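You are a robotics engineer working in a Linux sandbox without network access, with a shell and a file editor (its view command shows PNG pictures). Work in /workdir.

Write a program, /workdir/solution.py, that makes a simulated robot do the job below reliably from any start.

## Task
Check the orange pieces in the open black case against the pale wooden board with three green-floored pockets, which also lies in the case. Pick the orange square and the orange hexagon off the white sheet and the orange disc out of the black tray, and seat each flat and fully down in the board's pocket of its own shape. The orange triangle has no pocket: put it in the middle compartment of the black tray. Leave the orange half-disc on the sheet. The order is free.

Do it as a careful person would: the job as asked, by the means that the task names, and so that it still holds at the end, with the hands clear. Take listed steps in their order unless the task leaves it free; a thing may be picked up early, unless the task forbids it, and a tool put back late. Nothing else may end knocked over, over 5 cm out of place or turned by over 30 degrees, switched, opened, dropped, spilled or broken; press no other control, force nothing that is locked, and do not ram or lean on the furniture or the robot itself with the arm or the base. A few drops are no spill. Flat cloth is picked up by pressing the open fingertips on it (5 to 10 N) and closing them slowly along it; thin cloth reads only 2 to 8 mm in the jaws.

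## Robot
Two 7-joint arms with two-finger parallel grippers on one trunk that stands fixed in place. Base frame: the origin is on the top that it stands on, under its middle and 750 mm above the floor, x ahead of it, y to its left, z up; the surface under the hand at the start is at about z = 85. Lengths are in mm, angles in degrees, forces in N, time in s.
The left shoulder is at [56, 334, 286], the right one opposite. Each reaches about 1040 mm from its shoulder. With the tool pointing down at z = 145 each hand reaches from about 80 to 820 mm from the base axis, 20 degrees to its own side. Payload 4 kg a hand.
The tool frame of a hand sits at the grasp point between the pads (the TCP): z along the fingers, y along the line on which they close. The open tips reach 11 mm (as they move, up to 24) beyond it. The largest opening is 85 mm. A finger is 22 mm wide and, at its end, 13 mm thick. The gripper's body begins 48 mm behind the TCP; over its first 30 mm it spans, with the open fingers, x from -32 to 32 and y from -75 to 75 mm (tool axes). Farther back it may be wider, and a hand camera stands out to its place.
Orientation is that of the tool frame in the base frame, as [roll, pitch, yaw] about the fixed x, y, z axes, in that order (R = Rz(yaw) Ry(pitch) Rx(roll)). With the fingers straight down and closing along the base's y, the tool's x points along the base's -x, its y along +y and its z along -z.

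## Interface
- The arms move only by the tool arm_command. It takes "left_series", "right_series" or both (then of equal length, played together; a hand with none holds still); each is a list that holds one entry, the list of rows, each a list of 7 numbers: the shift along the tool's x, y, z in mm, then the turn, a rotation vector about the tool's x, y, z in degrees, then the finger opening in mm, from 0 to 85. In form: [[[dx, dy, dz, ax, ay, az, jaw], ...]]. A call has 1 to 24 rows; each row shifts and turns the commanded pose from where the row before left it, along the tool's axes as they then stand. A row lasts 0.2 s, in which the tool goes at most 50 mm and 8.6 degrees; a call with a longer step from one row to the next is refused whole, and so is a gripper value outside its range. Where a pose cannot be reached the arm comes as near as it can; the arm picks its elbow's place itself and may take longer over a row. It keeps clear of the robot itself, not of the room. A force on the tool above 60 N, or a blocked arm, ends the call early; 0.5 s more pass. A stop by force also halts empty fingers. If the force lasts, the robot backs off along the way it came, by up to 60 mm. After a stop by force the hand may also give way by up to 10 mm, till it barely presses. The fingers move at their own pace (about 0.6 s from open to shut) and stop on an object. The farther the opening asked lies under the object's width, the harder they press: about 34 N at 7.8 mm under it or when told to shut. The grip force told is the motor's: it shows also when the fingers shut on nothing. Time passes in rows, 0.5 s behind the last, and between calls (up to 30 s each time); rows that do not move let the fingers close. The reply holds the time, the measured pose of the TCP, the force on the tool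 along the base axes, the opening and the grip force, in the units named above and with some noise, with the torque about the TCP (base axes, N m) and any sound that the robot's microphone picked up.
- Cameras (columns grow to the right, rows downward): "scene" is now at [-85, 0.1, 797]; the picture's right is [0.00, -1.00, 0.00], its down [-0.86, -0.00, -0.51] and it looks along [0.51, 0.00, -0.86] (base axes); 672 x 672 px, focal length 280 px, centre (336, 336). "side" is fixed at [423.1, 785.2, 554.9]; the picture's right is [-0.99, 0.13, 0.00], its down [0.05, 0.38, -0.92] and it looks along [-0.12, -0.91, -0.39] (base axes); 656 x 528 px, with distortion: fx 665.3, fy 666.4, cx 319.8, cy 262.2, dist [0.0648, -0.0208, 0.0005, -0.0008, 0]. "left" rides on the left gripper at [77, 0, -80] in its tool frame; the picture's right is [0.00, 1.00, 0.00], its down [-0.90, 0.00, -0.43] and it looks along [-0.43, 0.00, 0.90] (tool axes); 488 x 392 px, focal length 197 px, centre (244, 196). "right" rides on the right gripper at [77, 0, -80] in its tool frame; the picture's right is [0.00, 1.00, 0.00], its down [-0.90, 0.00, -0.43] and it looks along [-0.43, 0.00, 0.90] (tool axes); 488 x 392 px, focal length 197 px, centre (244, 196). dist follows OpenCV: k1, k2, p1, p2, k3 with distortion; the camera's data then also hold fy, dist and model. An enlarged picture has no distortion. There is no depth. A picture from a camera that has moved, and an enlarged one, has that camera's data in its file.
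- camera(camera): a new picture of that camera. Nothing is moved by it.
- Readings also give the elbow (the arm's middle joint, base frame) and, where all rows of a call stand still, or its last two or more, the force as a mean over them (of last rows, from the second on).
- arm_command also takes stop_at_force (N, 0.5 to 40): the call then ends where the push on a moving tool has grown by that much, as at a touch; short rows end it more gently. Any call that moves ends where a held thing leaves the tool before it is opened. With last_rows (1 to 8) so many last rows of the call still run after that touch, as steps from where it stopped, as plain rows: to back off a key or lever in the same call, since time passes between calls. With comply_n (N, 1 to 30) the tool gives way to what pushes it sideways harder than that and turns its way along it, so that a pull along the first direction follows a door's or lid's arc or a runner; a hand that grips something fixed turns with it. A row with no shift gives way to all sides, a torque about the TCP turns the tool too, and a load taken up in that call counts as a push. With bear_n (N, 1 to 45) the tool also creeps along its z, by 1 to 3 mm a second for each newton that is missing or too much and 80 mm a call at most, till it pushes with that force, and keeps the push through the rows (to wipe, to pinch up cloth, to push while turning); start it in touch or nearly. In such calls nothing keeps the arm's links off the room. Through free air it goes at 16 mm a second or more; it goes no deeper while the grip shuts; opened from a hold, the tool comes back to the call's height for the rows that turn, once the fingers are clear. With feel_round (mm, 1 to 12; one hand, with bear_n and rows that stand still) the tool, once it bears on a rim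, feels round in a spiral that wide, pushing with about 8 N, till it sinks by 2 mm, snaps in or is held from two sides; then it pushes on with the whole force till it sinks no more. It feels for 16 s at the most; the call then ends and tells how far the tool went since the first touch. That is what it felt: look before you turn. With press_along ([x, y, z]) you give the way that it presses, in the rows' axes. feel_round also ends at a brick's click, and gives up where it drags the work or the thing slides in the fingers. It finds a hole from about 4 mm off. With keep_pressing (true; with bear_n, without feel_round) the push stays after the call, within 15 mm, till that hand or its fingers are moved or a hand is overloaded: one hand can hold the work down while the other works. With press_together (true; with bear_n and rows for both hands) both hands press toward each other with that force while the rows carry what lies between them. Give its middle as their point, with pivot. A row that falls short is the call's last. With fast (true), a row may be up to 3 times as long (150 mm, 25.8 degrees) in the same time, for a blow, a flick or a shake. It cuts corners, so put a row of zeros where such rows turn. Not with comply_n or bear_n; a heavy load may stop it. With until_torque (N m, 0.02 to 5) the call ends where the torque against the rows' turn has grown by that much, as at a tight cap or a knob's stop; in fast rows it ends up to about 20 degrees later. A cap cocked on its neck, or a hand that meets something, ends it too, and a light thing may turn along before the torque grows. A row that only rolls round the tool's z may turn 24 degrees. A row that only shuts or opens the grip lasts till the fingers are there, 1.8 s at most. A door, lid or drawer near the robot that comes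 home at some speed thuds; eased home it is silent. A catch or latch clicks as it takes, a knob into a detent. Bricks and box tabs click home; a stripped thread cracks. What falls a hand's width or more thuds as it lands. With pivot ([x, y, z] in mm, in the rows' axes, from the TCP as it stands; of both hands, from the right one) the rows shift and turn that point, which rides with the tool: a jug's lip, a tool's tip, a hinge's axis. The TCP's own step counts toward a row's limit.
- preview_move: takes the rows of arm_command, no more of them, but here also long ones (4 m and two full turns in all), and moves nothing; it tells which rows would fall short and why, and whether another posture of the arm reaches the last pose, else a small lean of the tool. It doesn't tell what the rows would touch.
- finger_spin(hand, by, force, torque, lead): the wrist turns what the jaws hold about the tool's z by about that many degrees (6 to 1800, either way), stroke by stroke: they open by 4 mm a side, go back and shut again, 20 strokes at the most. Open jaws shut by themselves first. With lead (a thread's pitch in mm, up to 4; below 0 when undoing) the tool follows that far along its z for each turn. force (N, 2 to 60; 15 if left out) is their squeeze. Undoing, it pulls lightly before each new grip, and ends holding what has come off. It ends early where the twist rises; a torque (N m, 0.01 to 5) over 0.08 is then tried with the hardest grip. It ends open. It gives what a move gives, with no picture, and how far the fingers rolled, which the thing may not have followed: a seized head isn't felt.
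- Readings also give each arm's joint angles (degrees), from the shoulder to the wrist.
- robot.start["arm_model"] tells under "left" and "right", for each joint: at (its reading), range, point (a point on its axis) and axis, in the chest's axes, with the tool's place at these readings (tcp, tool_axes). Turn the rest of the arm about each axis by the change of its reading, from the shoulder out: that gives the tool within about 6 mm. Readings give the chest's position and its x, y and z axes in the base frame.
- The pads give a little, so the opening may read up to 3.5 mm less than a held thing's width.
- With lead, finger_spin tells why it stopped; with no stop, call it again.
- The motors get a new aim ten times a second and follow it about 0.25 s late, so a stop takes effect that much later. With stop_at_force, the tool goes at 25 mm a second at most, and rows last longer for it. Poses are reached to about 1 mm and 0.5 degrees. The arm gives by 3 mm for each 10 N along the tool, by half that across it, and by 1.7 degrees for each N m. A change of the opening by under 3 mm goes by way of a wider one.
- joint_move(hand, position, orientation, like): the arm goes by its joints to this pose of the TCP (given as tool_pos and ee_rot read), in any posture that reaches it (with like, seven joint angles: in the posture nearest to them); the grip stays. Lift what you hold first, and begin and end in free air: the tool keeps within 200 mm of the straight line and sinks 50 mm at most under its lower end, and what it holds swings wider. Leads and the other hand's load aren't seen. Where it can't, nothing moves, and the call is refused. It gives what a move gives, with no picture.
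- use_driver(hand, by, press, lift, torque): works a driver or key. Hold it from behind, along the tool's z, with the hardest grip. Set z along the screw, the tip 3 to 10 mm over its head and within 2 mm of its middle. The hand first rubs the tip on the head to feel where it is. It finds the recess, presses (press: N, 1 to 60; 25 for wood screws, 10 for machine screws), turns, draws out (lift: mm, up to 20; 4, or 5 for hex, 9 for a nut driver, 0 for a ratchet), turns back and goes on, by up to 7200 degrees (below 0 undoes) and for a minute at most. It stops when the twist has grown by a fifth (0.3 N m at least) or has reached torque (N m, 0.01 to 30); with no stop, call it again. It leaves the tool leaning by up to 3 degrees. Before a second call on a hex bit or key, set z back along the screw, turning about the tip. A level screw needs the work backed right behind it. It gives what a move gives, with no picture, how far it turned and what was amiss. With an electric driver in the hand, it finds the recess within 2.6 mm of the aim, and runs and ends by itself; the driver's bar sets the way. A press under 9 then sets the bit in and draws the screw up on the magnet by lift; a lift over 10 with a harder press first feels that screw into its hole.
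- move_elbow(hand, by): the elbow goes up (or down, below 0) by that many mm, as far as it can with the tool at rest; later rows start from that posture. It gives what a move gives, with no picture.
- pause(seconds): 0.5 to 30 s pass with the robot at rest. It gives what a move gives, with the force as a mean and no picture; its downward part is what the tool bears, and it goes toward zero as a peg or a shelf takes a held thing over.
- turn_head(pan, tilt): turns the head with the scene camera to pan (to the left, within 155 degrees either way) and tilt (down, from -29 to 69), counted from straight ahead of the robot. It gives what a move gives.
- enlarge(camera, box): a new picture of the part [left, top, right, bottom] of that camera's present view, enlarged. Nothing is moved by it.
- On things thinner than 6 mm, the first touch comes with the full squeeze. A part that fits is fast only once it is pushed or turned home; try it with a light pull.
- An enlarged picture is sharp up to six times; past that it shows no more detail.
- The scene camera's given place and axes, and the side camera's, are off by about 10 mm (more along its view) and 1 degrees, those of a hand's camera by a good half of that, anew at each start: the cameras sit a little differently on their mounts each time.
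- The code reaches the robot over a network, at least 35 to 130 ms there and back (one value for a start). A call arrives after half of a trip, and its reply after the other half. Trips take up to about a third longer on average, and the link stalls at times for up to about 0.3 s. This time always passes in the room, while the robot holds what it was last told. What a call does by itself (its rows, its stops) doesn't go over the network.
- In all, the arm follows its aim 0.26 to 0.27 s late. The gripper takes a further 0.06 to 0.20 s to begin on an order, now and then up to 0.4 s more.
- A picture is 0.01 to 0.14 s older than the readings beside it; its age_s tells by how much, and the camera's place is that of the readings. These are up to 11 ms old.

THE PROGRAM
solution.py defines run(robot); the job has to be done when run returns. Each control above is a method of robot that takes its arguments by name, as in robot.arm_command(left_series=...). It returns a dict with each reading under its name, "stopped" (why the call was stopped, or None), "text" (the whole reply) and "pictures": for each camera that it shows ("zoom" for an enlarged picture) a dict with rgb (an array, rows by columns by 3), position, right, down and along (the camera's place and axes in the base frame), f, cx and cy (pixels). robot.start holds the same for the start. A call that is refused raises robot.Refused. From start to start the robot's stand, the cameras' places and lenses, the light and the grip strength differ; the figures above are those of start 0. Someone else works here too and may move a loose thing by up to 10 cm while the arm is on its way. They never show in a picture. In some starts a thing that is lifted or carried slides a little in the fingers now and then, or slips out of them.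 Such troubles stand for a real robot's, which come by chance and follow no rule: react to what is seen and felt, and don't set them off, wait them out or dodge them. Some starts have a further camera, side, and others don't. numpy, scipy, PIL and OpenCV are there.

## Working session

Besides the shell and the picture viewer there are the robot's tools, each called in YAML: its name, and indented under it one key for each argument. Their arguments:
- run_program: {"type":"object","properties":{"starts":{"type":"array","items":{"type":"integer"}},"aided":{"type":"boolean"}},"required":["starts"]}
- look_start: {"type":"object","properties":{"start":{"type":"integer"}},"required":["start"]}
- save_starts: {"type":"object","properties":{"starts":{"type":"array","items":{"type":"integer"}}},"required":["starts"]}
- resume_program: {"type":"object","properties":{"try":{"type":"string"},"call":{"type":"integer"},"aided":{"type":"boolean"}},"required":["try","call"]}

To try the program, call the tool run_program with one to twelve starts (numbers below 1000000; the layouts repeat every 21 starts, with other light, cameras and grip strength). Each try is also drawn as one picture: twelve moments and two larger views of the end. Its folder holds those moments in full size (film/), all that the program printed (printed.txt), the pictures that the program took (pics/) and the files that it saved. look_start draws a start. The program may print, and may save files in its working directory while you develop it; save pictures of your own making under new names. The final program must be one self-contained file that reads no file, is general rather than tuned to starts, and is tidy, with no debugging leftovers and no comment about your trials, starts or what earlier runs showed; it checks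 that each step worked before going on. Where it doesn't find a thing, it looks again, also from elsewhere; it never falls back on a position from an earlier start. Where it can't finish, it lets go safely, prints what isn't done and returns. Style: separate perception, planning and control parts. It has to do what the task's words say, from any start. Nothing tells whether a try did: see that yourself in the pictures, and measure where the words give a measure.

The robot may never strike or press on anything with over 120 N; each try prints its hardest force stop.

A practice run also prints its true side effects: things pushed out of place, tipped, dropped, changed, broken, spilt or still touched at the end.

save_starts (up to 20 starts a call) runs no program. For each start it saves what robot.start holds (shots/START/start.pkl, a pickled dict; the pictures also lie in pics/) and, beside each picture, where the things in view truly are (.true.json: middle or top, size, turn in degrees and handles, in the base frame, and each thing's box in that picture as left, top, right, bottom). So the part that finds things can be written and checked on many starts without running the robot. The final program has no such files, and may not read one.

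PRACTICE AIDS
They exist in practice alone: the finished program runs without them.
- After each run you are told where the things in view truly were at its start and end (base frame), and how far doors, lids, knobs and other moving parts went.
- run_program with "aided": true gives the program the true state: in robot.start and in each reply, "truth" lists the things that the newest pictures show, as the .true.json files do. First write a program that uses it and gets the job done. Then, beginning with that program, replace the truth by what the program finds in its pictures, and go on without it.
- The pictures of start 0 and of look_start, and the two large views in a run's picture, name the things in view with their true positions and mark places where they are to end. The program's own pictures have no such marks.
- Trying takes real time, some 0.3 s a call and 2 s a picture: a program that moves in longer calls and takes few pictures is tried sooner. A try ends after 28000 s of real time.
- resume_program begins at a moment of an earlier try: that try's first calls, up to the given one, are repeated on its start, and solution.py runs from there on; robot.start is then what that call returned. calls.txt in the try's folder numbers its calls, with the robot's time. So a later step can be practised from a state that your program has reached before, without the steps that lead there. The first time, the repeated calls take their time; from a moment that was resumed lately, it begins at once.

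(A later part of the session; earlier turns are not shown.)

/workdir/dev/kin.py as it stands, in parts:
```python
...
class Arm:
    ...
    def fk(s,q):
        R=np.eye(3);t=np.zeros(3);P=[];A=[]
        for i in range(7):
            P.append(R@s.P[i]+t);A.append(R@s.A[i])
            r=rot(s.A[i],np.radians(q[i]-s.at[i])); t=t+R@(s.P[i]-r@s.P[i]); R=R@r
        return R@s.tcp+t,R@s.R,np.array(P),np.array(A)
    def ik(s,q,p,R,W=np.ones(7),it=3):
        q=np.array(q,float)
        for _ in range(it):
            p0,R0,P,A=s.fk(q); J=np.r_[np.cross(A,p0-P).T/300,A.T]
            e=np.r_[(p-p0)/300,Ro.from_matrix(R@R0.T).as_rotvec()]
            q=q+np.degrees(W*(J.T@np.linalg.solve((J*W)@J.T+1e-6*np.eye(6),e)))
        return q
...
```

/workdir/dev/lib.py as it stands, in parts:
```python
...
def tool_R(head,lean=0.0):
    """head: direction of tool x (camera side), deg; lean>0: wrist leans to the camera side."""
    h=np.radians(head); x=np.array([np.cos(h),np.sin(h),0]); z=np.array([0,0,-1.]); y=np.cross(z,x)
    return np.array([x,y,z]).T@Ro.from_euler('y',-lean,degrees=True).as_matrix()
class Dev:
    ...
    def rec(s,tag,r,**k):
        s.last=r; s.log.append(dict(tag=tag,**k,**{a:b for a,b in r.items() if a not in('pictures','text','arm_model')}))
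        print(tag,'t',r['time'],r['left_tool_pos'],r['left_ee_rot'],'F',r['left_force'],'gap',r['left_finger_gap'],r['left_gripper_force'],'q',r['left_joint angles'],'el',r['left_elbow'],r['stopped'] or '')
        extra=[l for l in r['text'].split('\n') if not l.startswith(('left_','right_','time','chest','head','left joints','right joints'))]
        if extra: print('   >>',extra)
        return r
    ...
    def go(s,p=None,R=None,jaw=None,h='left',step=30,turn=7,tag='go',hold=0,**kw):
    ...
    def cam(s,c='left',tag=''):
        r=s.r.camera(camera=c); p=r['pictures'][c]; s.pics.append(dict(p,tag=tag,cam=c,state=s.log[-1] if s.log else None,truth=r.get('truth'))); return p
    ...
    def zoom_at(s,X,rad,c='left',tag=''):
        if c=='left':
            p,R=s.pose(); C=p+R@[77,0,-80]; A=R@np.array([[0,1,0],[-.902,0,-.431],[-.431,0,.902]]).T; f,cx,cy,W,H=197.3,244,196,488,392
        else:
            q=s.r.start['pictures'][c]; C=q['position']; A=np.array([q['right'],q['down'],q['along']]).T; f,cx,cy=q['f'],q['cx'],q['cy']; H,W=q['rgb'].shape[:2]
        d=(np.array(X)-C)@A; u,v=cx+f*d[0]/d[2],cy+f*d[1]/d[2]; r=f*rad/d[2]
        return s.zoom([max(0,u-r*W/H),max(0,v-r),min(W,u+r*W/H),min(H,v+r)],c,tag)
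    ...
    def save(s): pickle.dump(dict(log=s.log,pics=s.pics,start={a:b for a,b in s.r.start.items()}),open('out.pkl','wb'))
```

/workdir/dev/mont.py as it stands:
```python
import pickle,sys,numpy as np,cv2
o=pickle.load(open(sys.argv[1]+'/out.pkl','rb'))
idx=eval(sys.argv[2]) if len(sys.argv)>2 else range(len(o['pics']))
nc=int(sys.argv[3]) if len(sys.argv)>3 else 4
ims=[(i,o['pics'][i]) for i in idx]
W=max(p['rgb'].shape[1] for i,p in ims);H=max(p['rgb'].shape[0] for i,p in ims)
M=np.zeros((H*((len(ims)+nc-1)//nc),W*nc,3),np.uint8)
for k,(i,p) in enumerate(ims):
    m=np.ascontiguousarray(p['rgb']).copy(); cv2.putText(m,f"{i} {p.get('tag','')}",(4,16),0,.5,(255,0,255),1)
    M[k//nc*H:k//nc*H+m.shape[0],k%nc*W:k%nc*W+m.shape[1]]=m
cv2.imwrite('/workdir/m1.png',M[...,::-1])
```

View /workdir/m1.png

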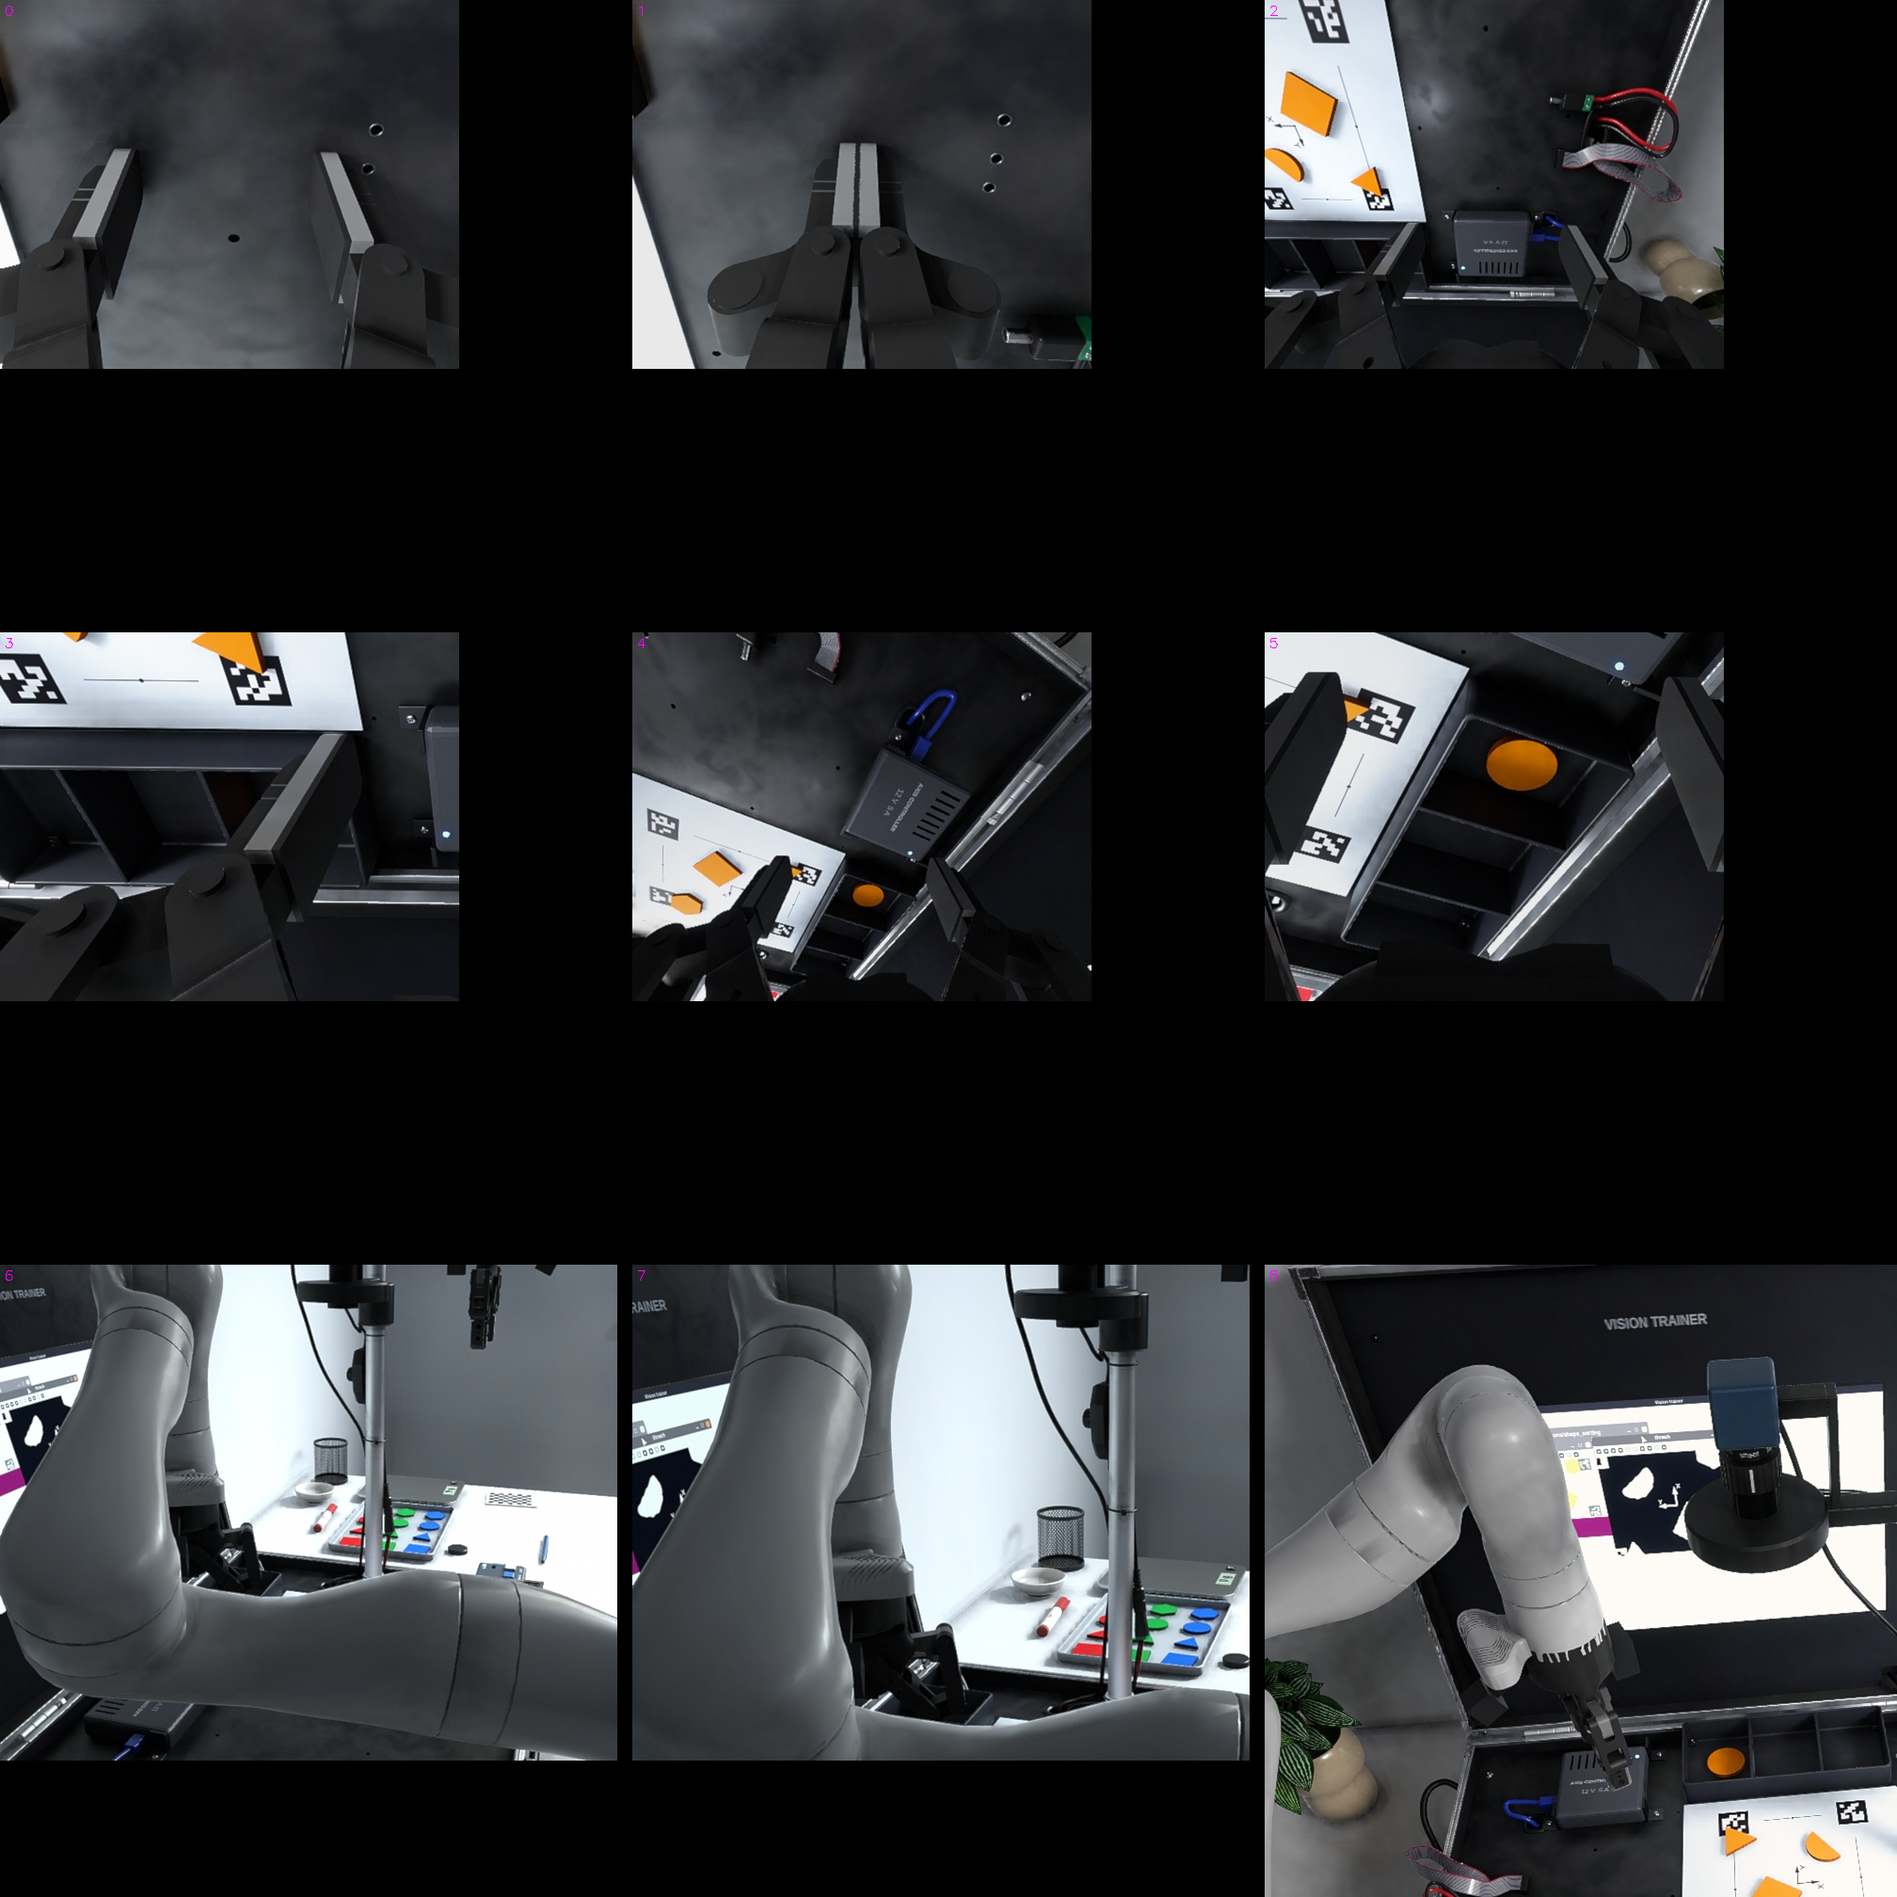

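```bash
cd /workdir; cat > dev/cmd.py <<'E'
import pickle,sys,numpy as np
from scipy.spatial.transform import Rotation as Ro
np.set_printoptions(precision=1,suppress=True,linewidth=160)
o=pickle.load(open(sys.argv[1]+'/out.pkl','rb'))
def pose(s): return np.array(s['left_tool_pos']),Ro.from_euler('xyz',s['left_ee_rot'],degrees=True).as_matrix()
p,R=pose(o['start'])
for l in o['log'][:int(sys.argv[2])]:
    if l.get('hand')=='left':
        for r in l['rows']: p=p+R@r[:3]; R=R@Ro.from_rotvec(r[3:6],degrees=True).as_matrix()
    pm,Rm=pose(l)
    if l['stopped']:
        if 'line' in l['stopped']: p[2]=pm[2]
        else: p,R=pm,Rm
    print(l['tag'],len(l.get('rows',[])),pm,pm-p,Ro.from_matrix(Rm@R.T).as_rotvec(degrees=True),'STOP' if l['stopped'] else '')
E
python3 dev/cmd.py runs/003_start0 45;  python3 dev/cmd.py runs/004_start3 40
```

```text
go 7 [395.6 234.9 339.7] [ 0.   0.  -0.1] [0. 0. 0.] 
go 5 [328.7 200.6 220.9] [-1.3  0.6  0.8] [ 0.2 -0.1  0. ] 
go 3 [331.2 119.  219.5] [-0.1 -0.4  0. ] [ 0.3 -0.  -0. ] 
go 3 [310.   40.6 200.8] [-0.1  0.3  0.4] [ 0.3  0.2 -0. ] 
go 2 [299.5  19.  160.7] [-0.7 -0.5  1. ] [ 0.2 -0.1 -0. ] 
go 7 [280.9  59.7 159.8] [ 0.2 -0.8  0.9] [-0.1  0.   0.1] 
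go 7 [269.   60.3 159. ] [-0.8 -0.5 -0.1] [-0.2  0.2 -0.1] 
go 7 [280.3  60.2 159.6] [-0.5 -0.3 -0.5] [-0. -0. -0.] 
go 8 [302.8  43.3 171.3] [0. 0. 0.] [0. 0. 0.] STOP
go 7 [300.2  -0.6 159.9] [ 0.2 -0.6 -0.1] [0.1 0.2 0.2] 
go 7 [290.3  20.4 159.2] [ 0.4 -0.2 -0.8] [0.2 0.3 0.2] 
go 3 [289.7  19.9 160.3] [ 0.1 -0.3 -0.5] [-0.1 -0.1 -0.1] 
go 7 [290.5  80.1 200.9] [ 0.7 -0.1  0.2] [-0.2 -0.1 -0.1] 
go 14 [329.8 160.3 199.9] [ 0.5  0.1 -0.1] [ 0.2  0.  -0.2] 
go 7 [330.  159.9 199.8] [ 0.5  0.  -0.3] [-0.2 -0.1 -0.2] 
go 4 [399.7 219.8 159.8] [ 0.5 -0.5 -0.5] [-0.1  0.  -0.1] 
elbow 0 [399.6 220.2 160.1] [ 0.4 -0.1 -0.2] [ 0.  -0.1 -0.1] 
elbow 0 [399.6 219.8 160.4] [ 0.4 -0.5  0.1] [ 0.  -0.1 -0.1] 
elbow 0 [399.5 219.6 160.4] [ 0.3 -0.7  0.1] [ 0.  -0.1 -0.1] 
go 2 [450.1 220.7 159.5] [ 0.4 -0.1 -0.4] [0.2 0.1 0. ] 
go 2 [501.  219.7 159.8] [ 1.4 -0.3 -0.7] [0.1 0.2 0. ] 
go 2 [549.1 219.7 160.5] [ 0.5 -0.6 -0.3] [-0.1  0.3  0.1] 
go 2 [599.8 219.2 159.8] [ 0.3 -1.3 -0.8] [0.2 0.3 0. ] 
go 3 [600.6 149.6 160.2] [ 0.9 -1.7 -0.9] [0.1 0.1 0.1] 
go 3 [600.4 221.3 160.1] [ 1.2 -0.4 -0.6] [-0.1 -0.1  0.1] 
go 7 [399.6 221.1 161.2] [0.8 0.2 0.3] [-0.1 -0.3  0. ] 
go 4 [299.6 218.7 160.3] [ 0.4 -1.1  0.1] [ 0.  -0.1 -0.1] 
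go 4 [279.9 120.1 159.9] [ 0.2 -1.  -0.1] [ 0.4  0.2 -0.2] 
go 4 [279.6 220.7 159.5] [ 0.  -0.3  0.1] [-0.1  0.1 -0.3] 
go 5 [401.6 221.2 158.8] [ 1.6  0.3 -1.3] [0.  0.1 0. ] 
go 5 [399.7 219.4 161.4] [ 1.3 -0.3  0.1] [-0.2  0.1  0. ] 
go 5 [400.1 219.5 159.3] [ 1.4 -0.8 -0.6] [-0.   0.2 -0.1] 
go 5 [399.2 220.1 159.7] [ 0.6 -0.7 -0.9] [-0.1  0.  -0.2] 
go 5 [400.7 220.6 160.8] [ 1.3 -0.1 -0.1] [ 0.1 -0.1  0. ] 
go 9 [399.1 219.  159.5] [ 0.4 -1.1 -0.6] [ 0.2  0.  -0.1] 
go 5 [400.2 220.4 159.8] [ 0.6 -0.7 -0.8] [ 0.1  0.1 -0.2] 
go 5 [400.  220.3 159.7] [ 0.6 -0.4 -1.1] [ 0.3  0.2 -0.2] 
go 5 [399.8 220.  160.4] [ 0.4 -0.4 -0.7] [0.2 0.3 0.1] 
go 5 [399.9 219.7 159.5] [ 0.3 -0.7 -1.2] [-0.1  0.2  0. ] 
go 5 [400.1 219.9 160.6] [ 0.4 -0.8 -0.6] [-0.1 -0.1  0.1] 
go 9 [400.2 219.4 159.5] [ 0.6 -1.4 -1.1] [ 0.2 -0.1 -0.3] 
go 13 [400.2 220.  159.8] [ 0.8 -1.4 -1.3] [-0.3  0.2 -0.1] 
go 11 [400.3 220.2 159.9] [ 0.9 -1.2 -1.2] [-0.2  0.2  0.1] 
go 11 [400.3 220.2 159.9] [ 0.9 -1.2 -1.2] [-0.2  0.2  0.1] 
go 3 [399.9 218.5 160.4] [ 0.8 -2.7 -0.8] [-0.1  0.1 -0.3] 
go 7 [330.9 178.9 387.4] [0.  0.  0.1] [0. 0. 0.] 
go 8 [339.5 190.1 159.9] [-0.5  0.1  0. ] [-0.   0.1  0. ] 
go 5 [341.9 190.7 118.2] [1.3 0.8 0.2] [-0.   0.1  0. ] 
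touch85_0 24 [338.2 190.3  95.7] [-0.5  1.1  0. ] [-0.   0.1  0. ] STOP
hold 4 [338.3 190.2  95.7] [-0.4  1.   0. ] [-0.   0.1  0. ] 
up2 4 [338.3 190.1  97.7] [-0.4  0.9  0. ] [-0.   0.1  0. ] 
go 1 [341.7 190.7 119.1] [1.3 1.6 1.1] [-0.  0.  0.] 
go 4 [339.4 189.6 117.5] [0.7 1.2 0.6] [-0.  0.  0.] 
touch70_0 24 [338.1 188.8 101.3] [-1.2 -0.   0. ] [-0.  0.  0.] STOP
hold 4 [339.  188.6 101.2] [-0.3 -0.2 -0.1] [-0.  0.  0.] 
up2 4 [338.7 188.8 103.3] [-0.6 -0.   0. ] [-0.  0.  0.] 
go 1 [340.2 190.4 117. ] [-0.4  0.4 -1. ] [-0.  -0.1  0. ] 
go 4 [338.8 190.1 117.9] [-1.6  0.5 -1.1] [-0.  -0.2  0. ] 
touch55_0 24 [339.4 189.8 104.8] [-2.1  0.3  0. ] [-0.  -0.2  0. ] STOP
hold 4 [339.4 189.9 104.9] [-2.1  0.4  0.1] [-0.  -0.2  0. ] 
push2 4 [339.4 189.8 104.8] [-2.1  0.3  2. ] [-0.  -0.3  0. ] 
up2 4 [339.6 191.3 105. ] [-1.9  1.7  0.1] [-0.  -0.3  0. ] 
go 1 [340.4 189.4 118.4] [-1.6  1.1  0.5] [-0.1 -0.3  0. ] 
go 4 [340.4 190.7 117.1] [-1.2  1.8 -0.4] [-0.2 -0.4  0. ] 
touch48_0 23 [339.7 189.3 106.4] [-1.3  1.   0. ] [-0.2 -0.4  0. ] STOP
hold 4 [340.2 190.2 106.2] [-0.8  1.9 -0.2] [-0.2 -0.4  0. ] 
up2 4 [339.7 189.3 108.6] [-1.3  1.   0.2] [-0.2 -0.4  0. ] 
go 1 [339.3 189.5 117.7] [-2.1  0.6 -0.1] [-0.2 -0.4  0. ] 
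go 4 [340.2 190.4 118.7] [-1.9  1.   0.6] [-0.2 -0.4  0. ] 
touch41_0 14 [340.6 189.9 107.3] [-1.1  0.8  0. ] [-0.2 -0.4  0. ] STOP
hold 4 [340.6 189.9 107.3] [-1.1  0.8  0. ] [-0.2 -0.4  0. ] 
up2 4 [340.1 189.8 109.4] [-1.6  0.7  0.1] [-0.2 -0.4  0. ] 
go 1 [339.8 190.  118.8] [-1.9  0.7  0.9] [-0.3 -0.5  0. ] 
go 4 [340.2 190.9 117.5] [-1.6  1.6  0.4] [-0.3 -0.   0. ] 
touch32_0 24 [340.  191.1 108.3] [-1.6  2.6  0. ] [-0.3  0.2  0. ] STOP
hold 4 [340.3 190.8 108.3] [-1.3  2.3  0. ] [-0.3  0.1  0. ] 
up2 4 [340.1 191.  110.4] [-1.5  2.5  0.1] [-0.3  0.1  0. ] 
go 1 [339.7 189.8 118.6] [-1.8  2.3  0.7] [-0.3  0.1  0. ] 
go 4 [340.7 190.1 117.4] [-1.1  2.4  0.1] [-0.3  0.2  0. ] 
touch0_0 24 [340.3 190.1 108.9] [-0.9  2.4  0. ] [-0.3  0.3  0. ] STOP
hold 4 [340.4 190.1 108.9] [-0.8  2.4  0. ] [-0.3  0.3  0. ] 
push2 4 [340.4 190.  108.9] [-0.8  2.3  2. ] [-0.3  0.3  0. ] 
up2 4 [340.4 190.  108.9] [-0.8  2.2 -0. ] [-0.3  0.3  0. ] 
go 1 [339.2 189.2 118.1] [-1.6  1.4  0.1] [-0.4  0.3  0. ] 
go 6 [341.7 191.  117.5] [ 0.1  2.4 -0.4] [-0.   0.2  0.1] 
```

```bash
cd /workdir; cat >> geo.py <<'E'
print('---- lid')
import cv2,json
rays={k:[] for k in range(4)}
for s in range(20):
    st=pickle.load(open(f'shots/{s}/start.pkl','rb')); t=json.load(open(f'shots/{s}/pics/000_scene.true.json'))['things']
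    S=np.array([x for x in t if x['name']=='square piece'][0]['centre'])-[-19,25,91]
    if s in(1,3,4,0,9):
        for c in ['side','scene','left']:
            p=st['pictures'][c]; im=p['rgb'].copy()
            for z in (107,200,300,400,539):
                for y in (-190,-100,0,100,200,300,360):
                    X=S+[230+.249*(z-107),y,z]; q=(X-p['position'])@Rm(p)
                    if q[2]>0: cv2.circle(im,(int(p['cx']+p['f']*q[0]/q[2]),int(p['cy']+p['f']*q[1]/q[2])),2,(255,0,255),-1)
            cv2.imwrite(f'/tmp/l_{s}_{c}.png',im[...,::-1])
M=np.hstack([cv2.imread(f'/tmp/l_{s}_side.png') for s in (1,4,3)])
cv2.imwrite('m1.png',M)
E
python3 geo.py | tail -1
```

```text
---- lid
```

View /workdir/m1.png

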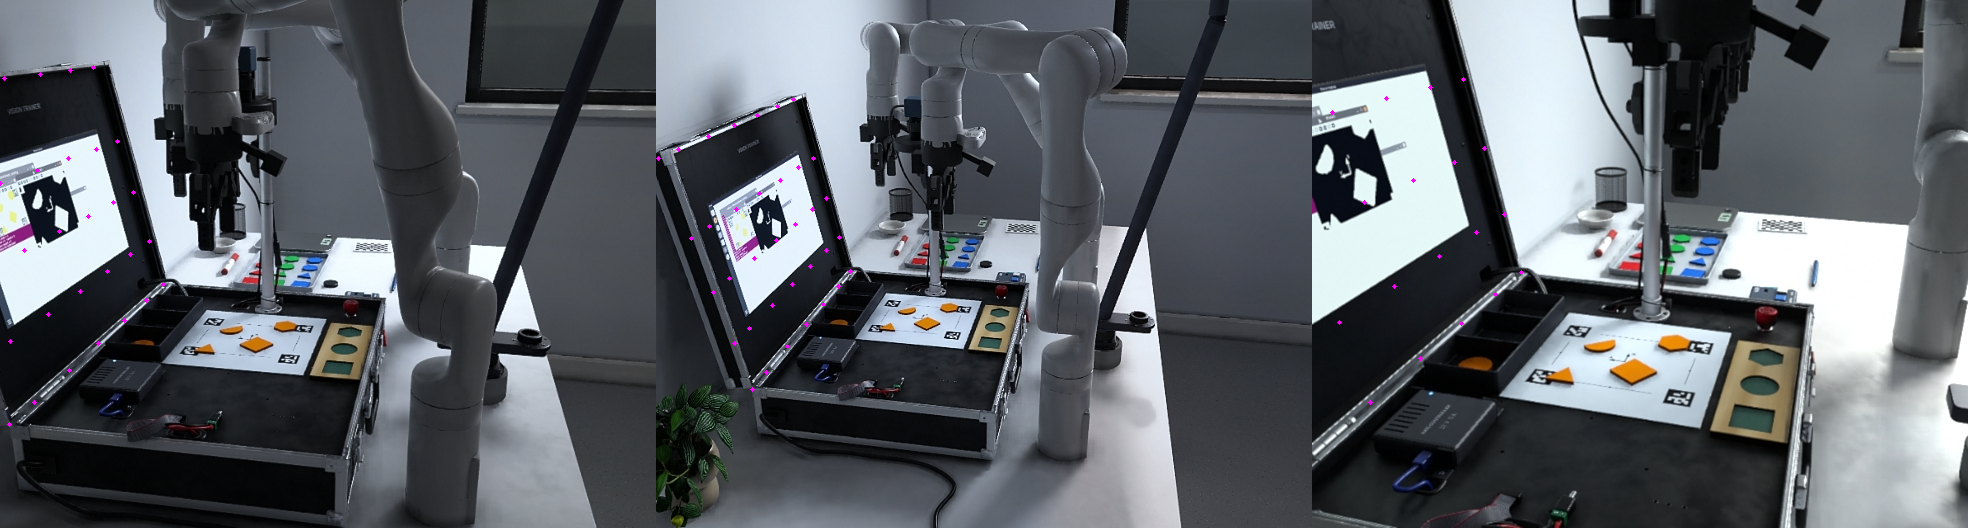

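```bash
cd /workdir; cat > dev/lid.py <<'E'
import pickle,json,numpy as np
from scipy.ndimage import map_coordinates
def Rm(p): return np.array([p['right'],p['down'],p['along']]).T
A=[];b=[]
for s in range(20):
    st=pickle.load(open(f'shots/{s}/start.pkl','rb')); t=json.load(open(f'shots/{s}/pics/000_scene.true.json'))['things']
    S=np.array([x for x in t if x['name']=='square piece'][0]['centre'])-[-19,25,91]
    for c in ['scene','left']:
        p=st['pictures'][c]; z=np.arange(130,300,.5)
        y=100 if c=='scene' else st['left_tool_pos'][1]-S[1]-20
        X=S+np.c_[230+.249*(z-107),0*z+y,z]; q=(X-p['position'])@Rm(p)
        v=map_coordinates(p['rgb'][...,1].astype(float),[p['cy']+p['f']*q[:,1]/q[:,2]-.5,p['cx']+p['f']*q[:,0]/q[:,2]-.5],order=1)
        k=np.argmax(v>130)
        if k and v[k+20:k+40].min()>130:
            d=(X[k]-p['position'])[[0,2]]; n=np.array([-d[1],d[0]])/np.linalg.norm(d); A.append(n); b.append(n@(X[k]-S)[[0,2]]); print(s,c,z[k],np.round(d/np.linalg.norm(d),2))
x=np.linalg.lstsq(np.array(A),np.array(b),rcond=None)[0]; print(x,'rim plane there',230+.249*(x[1]-107),np.round(np.array(A)@x-b))
E
python3 dev/lid.py | tail -22
```

```text
10 left 222.0 [ 0.8 -0.6]
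11 scene 200.5 [ 0.78 -0.63]
11 left 216.0 [ 0.76 -0.65]
12 scene 206.0 [ 0.79 -0.61]
12 left 215.0 [ 0.89 -0.46]
13 scene 227.5 [ 0.79 -0.62]
13 left 221.0 [ 0.86 -0.52]
14 scene 215.5 [ 0.8 -0.6]
14 left 225.5 [ 0.85 -0.53]
15 scene 206.5 [ 0.77 -0.63]
15 left 216.5 [ 0.81 -0.59]
16 scene 206.0 [ 0.78 -0.63]
16 left 215.5 [ 0.81 -0.58]
17 scene 200.0 [ 0.77 -0.63]
17 left 219.0 [ 0.86 -0.51]
18 scene 216.0 [ 0.79 -0.61]
18 left 217.0 [ 0.88 -0.47]
19 scene 222.0 [ 0.78 -0.63]
19 left 207.0 [ 0.81 -0.58]
[226.240816   235.99665621] rim plane there 262.1201673954415 [ -9.   7.   0.  -2.   8.  -4. -18.   9.  -1.   5.  16.  -4.   6.   1.
  -6. -28.  -2.  22.   7.  -8.  11.  -5.   6.   5. -14.  -4.  -2.  -9.
   5.  -2.   6.  -1.  11.  -2.  -3.   2.  -9.   7.]
```

```bash
cd /workdir; sed '/__main__/,$d' dev/kin.py > dev/kin0.py; cat > dev/e3.py <<'E'
def run(robot):
    d=Dev(robot); a=Arm(robot.start); S=np.array([400,50,0])
    p,R=d.pose('right'); d.go([p[0],-350,max(p[2],380)],h='right')
    d.go(S+[-40,230,300])
    p,R=d.pose(); q0=np.array(d.last['left_joint angles'])
    q1=np.array([-30,50,-90,110,50,80,100.])
    p1,R1,_,_=a.fk(q1)
    for i in range(1,11): q1=a.ik(q1,p1+(p-p1)*i/10,tool_R(180))
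    print(q0,q1)
    for t in np.linspace(0,1,6)[1:]:
        q=q0+(q1-q0)*t; pp,RR,_,_=a.fk(q); print('want',q,pp)
        d.rec('jm',robot.joint_move(hand='left',position=pp.tolist(),orientation=Ro.from_matrix(RR).as_euler('xyz',degrees=True).tolist(),like=q.tolist()))
    for pos,hd,ln in [([-130,100,190],180,0),([-150,60,170],225,-10),([-150,70,170],280,-15)]:
        d.go(S+pos,tool_R(hd,ln),hold=2); d.zoom_at(S+[-171,20,95],100)
    d.go(S+[-40,230,200],tool_R(180))
    d.go(S+[130,230,170],tool_R(180,10),hold=2); d.cam(tag='lid')
    d.go(S+[130,230,300],tool_R(180,10),hold=2); d.cam(tag='lid')
    d.go(S+[160,230,400],tool_R(180,0),hold=2); d.cam(tag='lid')
    d.go(S+[-40,190,160],tool_R(270,-15))
    rng=np.random.default_rng(0); R=tool_R(270,-15)
    for k in range(10):
        T=S+[-40,170,130]+rng.uniform(-20,20,3)*[1,1,.3]
        E=[]
        def e(T): E.append(d.pose()[0]-T)
        d.go(T,R,step=15,tag='-'); e(T); d.go(hold=1,tag='-'); e(T); d.go(T,R,tag='-'); e(T); d.go(T,R,tag='-'); e(T)
        T=T-[0,0,10]; d.go(T,R,step=2,tag='-'); e(T); d.go(T,R,tag='-'); e(T)
        T=T-[0,0,3]; d.go(T,R,step=1,tag='-'); e(T)
        print('ERR',*E)
    d.save()
E
cat dev/lib.py dev/kin0.py dev/e3.py > solution.py
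```

```text
(no output)
```

run_program:
  starts: [1]
  aided: true

```text
start 1: the program ran to its end; ended at 116 s after 91 calls; force stops 0; side effects: none; picture: runs/005_start1/film.png
truly, at the start (base frame, mm): triangle piece middle [459.0, 105.0, 91.0], turned -90.0 degrees; sorting tray middle compartment top [568.0, 52.0, 88.0], turned -90.0 degrees; square piece middle [381.0, 75.0, 91.0], turned -123.0 degrees; shape board square pocket top [229.0, 140.0, 91.0], turned -90.0 degrees; disc piece middle [571.0, 119.0, 92.0], turned -90.0 degrees; shape board disc pocket top [229.0, 70.0, 91.0], turned -90.0 degrees; hexagon piece middle [349.0, -10.0, 91.0], turned -90.0 degrees; shape board hexagon pocket top [229.0, 0.0, 91.0], turned -90.0 degrees; dimmer knob middle [439.0, -127.0, 377.0], turned to 180.0 degrees (shut 0.0, open 270.0); light dimmer middle [422.0, -123.0, 377.0], turned to 0.0 degrees (shut 0.0, open 50.0); case monitor middle [708.0, 127.0, 318.0], turned to -0.0 degrees (shut 0.0, open 24.0); black supply lead middle [390.0, 376.0, 111.0]; barrel plug middle [374.0, 322.0, 91.0], turned -93.0 degrees; ribbon cable middle [421.0, 386.0, 119.0], turned to 0.0 degrees (shut -70.0, open 70.0); red supply lead middle [385.0, 377.0, 109.0]; focus ring middle [400.0, 50.0, 526.0], turned to 0.0 degrees (shut -60.0, open 60.0)
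truly, at the end (base frame, mm): triangle piece middle [459.0, 105.0, 91.0], turned -90.0 degrees; sorting tray middle compartment top [568.0, 52.0, 88.0], turned -90.0 degrees; square piece middle [381.0, 75.0, 91.0], turned -123.0 degrees; shape board square pocket top [229.0, 140.0, 91.0], turned -90.0 degrees; disc piece middle [571.0, 119.0, 92.0], turned -90.0 degrees; shape board disc pocket top [229.0, 70.0, 91.0], turned -90.0 degrees; hexagon piece middle [349.0, -10.0, 91.0], turned -90.0 degrees; shape board hexagon pocket top [229.0, 0.0, 91.0], turned -90.0 degrees; barrel plug middle [374.0, 322.0, 91.0], turned -93.0 degrees; ribbon cable middle [428.0, 330.0, 92.0], turned to 0.0 degrees (shut -70.0, open 70.0); black supply lead middle [390.0, 376.0, 111.0]; red supply lead middle [385.0, 377.0, 109.0]; ribbon cable middle [435.0, 376.0, 107.0], turned to -0.0 degrees (shut -70.0, open 70.0); ribbon cable middle [421.0, 386.0, 119.0], turned to 0.0 degrees (shut -70.0, open 70.0); white sheet middle [399.0, 50.0, 87.0], turned -90.0 degrees; ribbon cable middle [450.0, 421.0, 121.0], turned to 0.0 degrees (shut -70.0, open 70.0)
truly, parts that move: dimmer knob turns from 0 (shut) to 270 (open) degrees: 180 at the start, 180 to 180 on the way, 180 at the end; light dimmer turns from 0 (shut) to 50 (open) degrees: 0 at the start, 0 to 0 on the way, 0 at the end; case monitor turns from 0 (shut) to 24 (open) degrees: -0 at the start, -0 to -0 on the way, -0 at the end; ribbon cable turns from -70 (shut) to 70 (open) degrees: 0 at the start, 0 to 0 on the way, 0 at the end; focus ring turns from -60 (shut) to 60 (open) degrees: 0 at the start, 0 to 0 on the way, 0 at the end; ribbon cable turns from -70 (shut) to 70 (open) degrees: 0 at the start, 0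 to 0 on the way, 0 at the end; ribbon cable turns from -70 (shut) to 70 (open) degrees: 0 at the start, 0 to 0 on the way, 0 at the end; ribbon cable turns from -70 (shut) to 70 (open) degrees: -0 at the start, -0 to -0 on the way, -0 at the end
31.5, 83.6] el [204.3, 387.6, 676.4] 
   >> ['hardest press of base, trunk or arm so far: 56 N', 'stops so far: 2']
- t 107.0 [364.9, 215.4, 124.6] [-179.8, -14.9, -89.7] F [0.3, 0.4, 0.3] gap 85.0 0.1 q [-19.9, 21.9, -33.3, 127.4, -5.3, 30.9, 83.0] el [204.2, 390.6, 676.9] 
   >> ['hardest press of base, trunk or arm so far: 56 N', 'stops so far: 2']
- t 108.1 [364.5, 214.2, 124.0] [179.8, -15.1, -90.1] F [0.0, -0.8, 0.0] gap 85.0 0.0 q [-20.0, 22.4, -33.5, 127.0, -5.2, 31.4, 83.4] el [205.3, 389.9, 677.4] 
   >> ['hardest press of base, trunk or arm so far: 56 N', 'stops so far: 2']
ERR [ 0.4 -1.   1.1] [ 0.1 -0.9  0.8] [ 0.6  0.5 -0.2] [-0.4  0.8 -0.2] [0.8 1.2 0.3] [ 0.3  0.1 -1.4] [-0.1 -1.1  1. ]
- t 109.1 [380.0, 228.6, 131.9] [179.8, -15.1, -90.0] F [0.4, -0.2, -0.6] gap 85.0 0.0 q [-22.6, 22.7, -33.3, 124.0, -4.9, 34.9, 85.6] el [206.5, 396.2, 672.7] 
   >> ['hardest press of base, trunk or arm so far: 56 N', 'stops so far: 2']
- t 110.2 [380.0, 228.6, 131.9] [179.8, -15.1, -90.1] F [0.4, 0.0, 0.4] gap 85.0 0.0 q [-22.5, 22.6, -33.3, 124.0, -4.8, 34.8, 85.6] el [203.4, 398.6, 675.4] 
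   >> ['hardest press of base, trunk or arm so far: 56 N', 'stops so far: 2']
- t 111.0 [379.7, 227.1, 132.0] [-179.7, -14.9, -89.7] F [0.0, -0.1, 0.1] gap 85.0 0.1 q [-22.0, 22.2, -33.1, 124.5, -4.9, 34.0, 84.8] el [203.2, 394.7, 676.1] 
   >> ['hardest press of base, trunk or arm so far: 56 N', 'stops so far: 2']
- t 111.9 [378.2, 226.1, 130.9] [179.9, -15.1, -90.1] F [0.5, 0.5, 0.3] gap 85.0 0.1 q [-22.1, 22.5, -33.4, 124.5, -4.9, 34.3, 85.2] el [205.1, 397.0, 679.2] 
   >> ['hardest press of base, trunk or arm so far: 56 N', 'stops so far: 2']
- t 113.5 [378.5, 228.1, 121.9] [179.8, -15.1, -90.1] F [-0.7, -0.5, -0.3] gap 85.0 0.0 q [-21.9, 23.9, -32.8, 125.0, -4.3, 32.6, 85.3] el [211.4, 400.7, 670.1] 
   >> ['hardest press of base, trunk or arm so far: 56 N', 'stops so far: 2']
- t 114.4 [378.5, 228.1, 121.8] [-179.7, -14.9, -90.2] F [-0.1, -0.5, -0.4] gap 85.0 0.1 q [-21.6, 23.6, -32.7, 125.4, -4.1, 32.0, 85.0] el [209.9, 397.8, 671.3] 
   >> ['hardest press of base, trunk or arm so far: 56 N', 'stops so far: 2']
- t 115.8 [379.7, 227.1, 118.0] [-179.8, -14.9, -89.7] F [1.2, 0.4, 0.5] gap 85.0 0.0 q [-21.0, 24.2, -32.3, 125.5, -3.9, 31.1, 84.4] el [216.6, 396.4, 670.0] 
   >> ['hardest press of base, trunk or arm so far: 56 N', 'stops so far: 2']
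ERR [0.8 1.2 0.1] [0.8 1.2 0.1] [ 0.5 -0.3  0.2] [-1.  -1.3 -0.9] [-0.7  0.7  0.1] [-0.7  0.7 -0. ] [ 0.5 -0.3 -0.8]
```

```bash
cd /workdir; grep -v "^- \|hardest press" runs/005_start1/printed.txt | cut -c1-320; python3 dev/mont.py runs/005_start1 "range(6)" 3
```

```text
go t 2.8 [382.6, 255.1, 343.4] [-180.0, 0.0, -180.0] F [-0.4, -0.2, -0.4] gap 85.0 0.1 q [119.3, -22.7, 82.0, 98.5, 22.6, 85.2, 140.0] el [144.8, 462.6, 674.5] 
go t 3.9 [360.2, 280.9, 299.2] [-180.0, 0.0, -180.0] F [0.3, 0.0, -0.3] gap 85.0 0.1 q [110.8, -25.1, 76.6, 109.0, 24.9, 78.3, 139.1] el [130.8, 490.5, 669.5] 
[110.8 -25.1  76.6 109.   24.9  78.3 139.1] [ -51.2   45.  -111.4  106.    41.3   93.1  114.9]
want [ 78.4 -11.1  39.  108.4  28.2  81.3 134.3] [351.6 281.9 358.3]
jm t 6.5 [351.5, 281.9, 359.0] [163.9, 13.8, 179.2] F [0.9, 0.9, 0.0] gap 85.0 0.1 q [76.7, -10.8, 37.4, 108.4, 28.1, 81.1, 134.4] el [47.4, 404.0, 700.4] 
want [ 46.    3.    1.4 107.8  31.5  84.2 129.4] [351.2 266.4 338.1]
jm t 9.0 [351.7, 266.5, 338.3] [147.9, 12.0, 175.3] F [0.8, 0.5, -0.3] gap 85.0 0.0 q [49.1, 2.9, 4.6, 107.8, 31.4, 84.1, 129.3] el [74.9, 316.9, 706.4] 
want [ 13.6  17.  -36.2 107.2  34.7  87.2 124.6] [352.6 260.9 278.3]
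jm t 11.4 [349.7, 260.2, 281.9] [144.5, 1.2, 173.3] F [0.0, -0.4, 1.3] gap 85.0 0.0 q [14.4, 16.2, -35.8, 107.4, 34.6, 87.4, 124.7] el [173.3, 305.8, 689.4] 
want [-18.8  31.  -73.8 106.6  38.   90.2 119.7] [349.7 259.  248.4]
jm t 12.9 [349.2, 256.5, 275.1] [145.9, 0.2, 172.3] F [-0.2, -0.3, -0.2] gap 85.0 0.1 q [8.3, 17.9, -43.7, 107.6, 35.4, 87.5, 123.7] el [182.8, 320.1, 687.2] stopped (left hand): the arm was blocked (forearm on something outside); the commanded pose is now the measured one
want [ -51.2   45.  -111.4  106.    41.3   93.1  114.9] [360.2 280.9 299.2]
jm t 14.6 [345.8, 249.7, 267.4] [148.8, -1.5, 171.2] F [0.1, 0.0, -0.1] gap 85.0 0.2 q [-0.9, 21.3, -56.0, 107.6, 36.5, 88.5, 121.8] el [206.8, 342.4, 682.8] stopped (left hand): the arm was blocked (forearm on something outside); the commanded pose is now the measured one
go t 16.7 [269.6, 151.4, 188.8] [-179.9, -0.2, -179.8] F [0.3, -0.4, -0.8] gap 85.0 0.0 q [-16.0, 14.0, -65.1, 124.4, 16.2, 50.8, 120.9] el [152.0, 364.7, 691.3] 
go t 19.2 [250.9, 107.7, 171.4] [-179.9, -9.9, -135.4] F [-0.4, 0.3, 0.3] gap 85.0 0.0 q [-5.3, 17.2, -53.4, 124.2, 5.4, 45.1, 84.8] el [178.6, 347.1, 689.9] 
go t 22.1 [251.1, 120.4, 169.1] [-180.0, -15.1, -79.9] F [0.2, 0.3, 0.9] gap 85.0 0.0 q [-8.7, 4.6, -46.5, 136.2, -13.7, 30.1, 53.7] el [87.5, 341.7, 706.2] 
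go t 25.9 [359.3, 279.8, 199.3] [179.8, 0.1, -180.0] F [0.9, -0.4, 0.7] gap 85.0 0.0 q [-35.1, 13.6, -52.5, 119.2, 13.8, 53.2, 155.1] el [134.8, 393.3, 694.9] 
go t 28.3 [531.3, 277.7, 168.7] [179.7, 10.0, -180.0] F [0.6, -0.7, -0.2] gap 85.0 0.1 q [-21.2, 30.9, -41.6, 102.8, 31.6, 47.4, 145.1] el [256.0, 415.9, 647.5] 
go t 30.5 [528.4, 281.8, 301.3] [-179.8, 10.1, -179.9] F [-0.2, -0.3, 0.0] gap 85.0 0.0 q [-27.7, 22.5, -49.0, 88.7, 21.3, 67.4, 155.5] el [196.9, 411.3, 679.4] 
go t 32.5 [559.5, 280.8, 400.4] [-179.8, -0.2, -180.0] F [1.6, -0.3, 0.6] gap 85.0 0.0 q [-15.1, 33.0, -46.0, 52.5, 23.4, 102.3, 159.3] el [274.5, 396.6, 641.0] 
go t 35.9 [361.5, 240.8, 158.3] [-179.9, -14.8, -90.1] F [0.1, 0.1, 0.3] gap 85.0 0.0 q [-26.2, 16.4, -33.8, 125.2, -8.8, 39.7, 90.5] el [161.4, 382.9, 689.8] 
ERR [-1.   0.5  1.5] [-0.7  0.6  1.9] [ 0.  -0.6  0.1] [0.2 0.7 0.2] [-1.  -1.6  1. ] [ 1.1  0.1 -1.1] [-0.6  0.7  1. ]
ERR [-0.3  0.1 -0.2] [ 0.  -0.  -0.3] [ 0.  -0.  -0.2] [ 0.5 -1.1  0.7] [-0.8  2.  -1.1] [ 0.2 -0.1  0.3] [-0.5 -1.1  0.8]
ERR [ 1.2 -0.2 -1.5] [ 0.9  0.  -1.4] [ 0.3 -0.1  1. ] [ 0.2  0.6 -0.1] [-1.1  0.2 -0.4] [-0.4 -1.1 -0.4] [-0.2  1.3  0.2]
ERR [-0.3 -0.7  0.7] [-0.1 -0.7  0.9] [-0.6  0.2 -0.2] [1.1 0.2 0.1] [-0.3  0.4  0.3] [0.5 1.  0.3] [-0.2 -0.7 -1.7]
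ERR [ 0.2 -1.3 -0.8] [ 0.2 -1.2 -0.9] [0.3 0.6 0.6] [-0.5 -0.   0.4] [ 0.   0.7 -0.4] [0.1 0.4 1. ] [ 0.6 -0.8 -1.2]
ERR [-0.2  0.2  1.2] [-0.  -0.   0.9] [-0.6 -0.  -0.1] [0.4 0.7 0. ] [-1.  -0.4  1.3] [ 0.2 -1.2  0.2] [ 0.6  0.6 -1.4]
ERR [-0.4  0.1 -0.3] [-0.5  0.3 -0.6] [ 0.9 -0.4  0.5] [0.  1.2 0.2] [-1.  -1.1  0.5] [0.5 0.7 0.7] [ 0.1 -1.5 -1.2]
ERR [0.2 0.7 0.3] [ 0.1  0.7 -0.1] [ 0.4 -0.  -0.1] [0.3 0.1 0.6] [-1.1  0.4  0.7] [-0.1 -0.  -0.3] [-0.1 -0.6  0.1]
ERR [ 0.4 -1.   1.1] [ 0.1 -0.9  0.8] [ 0.6  0.5 -0.2] [-0.4  0.8 -0.2] [0.8 1.2 0.3] [ 0.3  0.1 -1.4] [-0.1 -1.1  1. ]
ERR [0.8 1.2 0.1] [0.8 1.2 0.1] [ 0.5 -0.3  0.2] [-1.  -1.3 -0.9] [-0.7  0.7  0.1] [-0.7  0.7 -0. ] [ 0.5 -0.3 -0.8]
```

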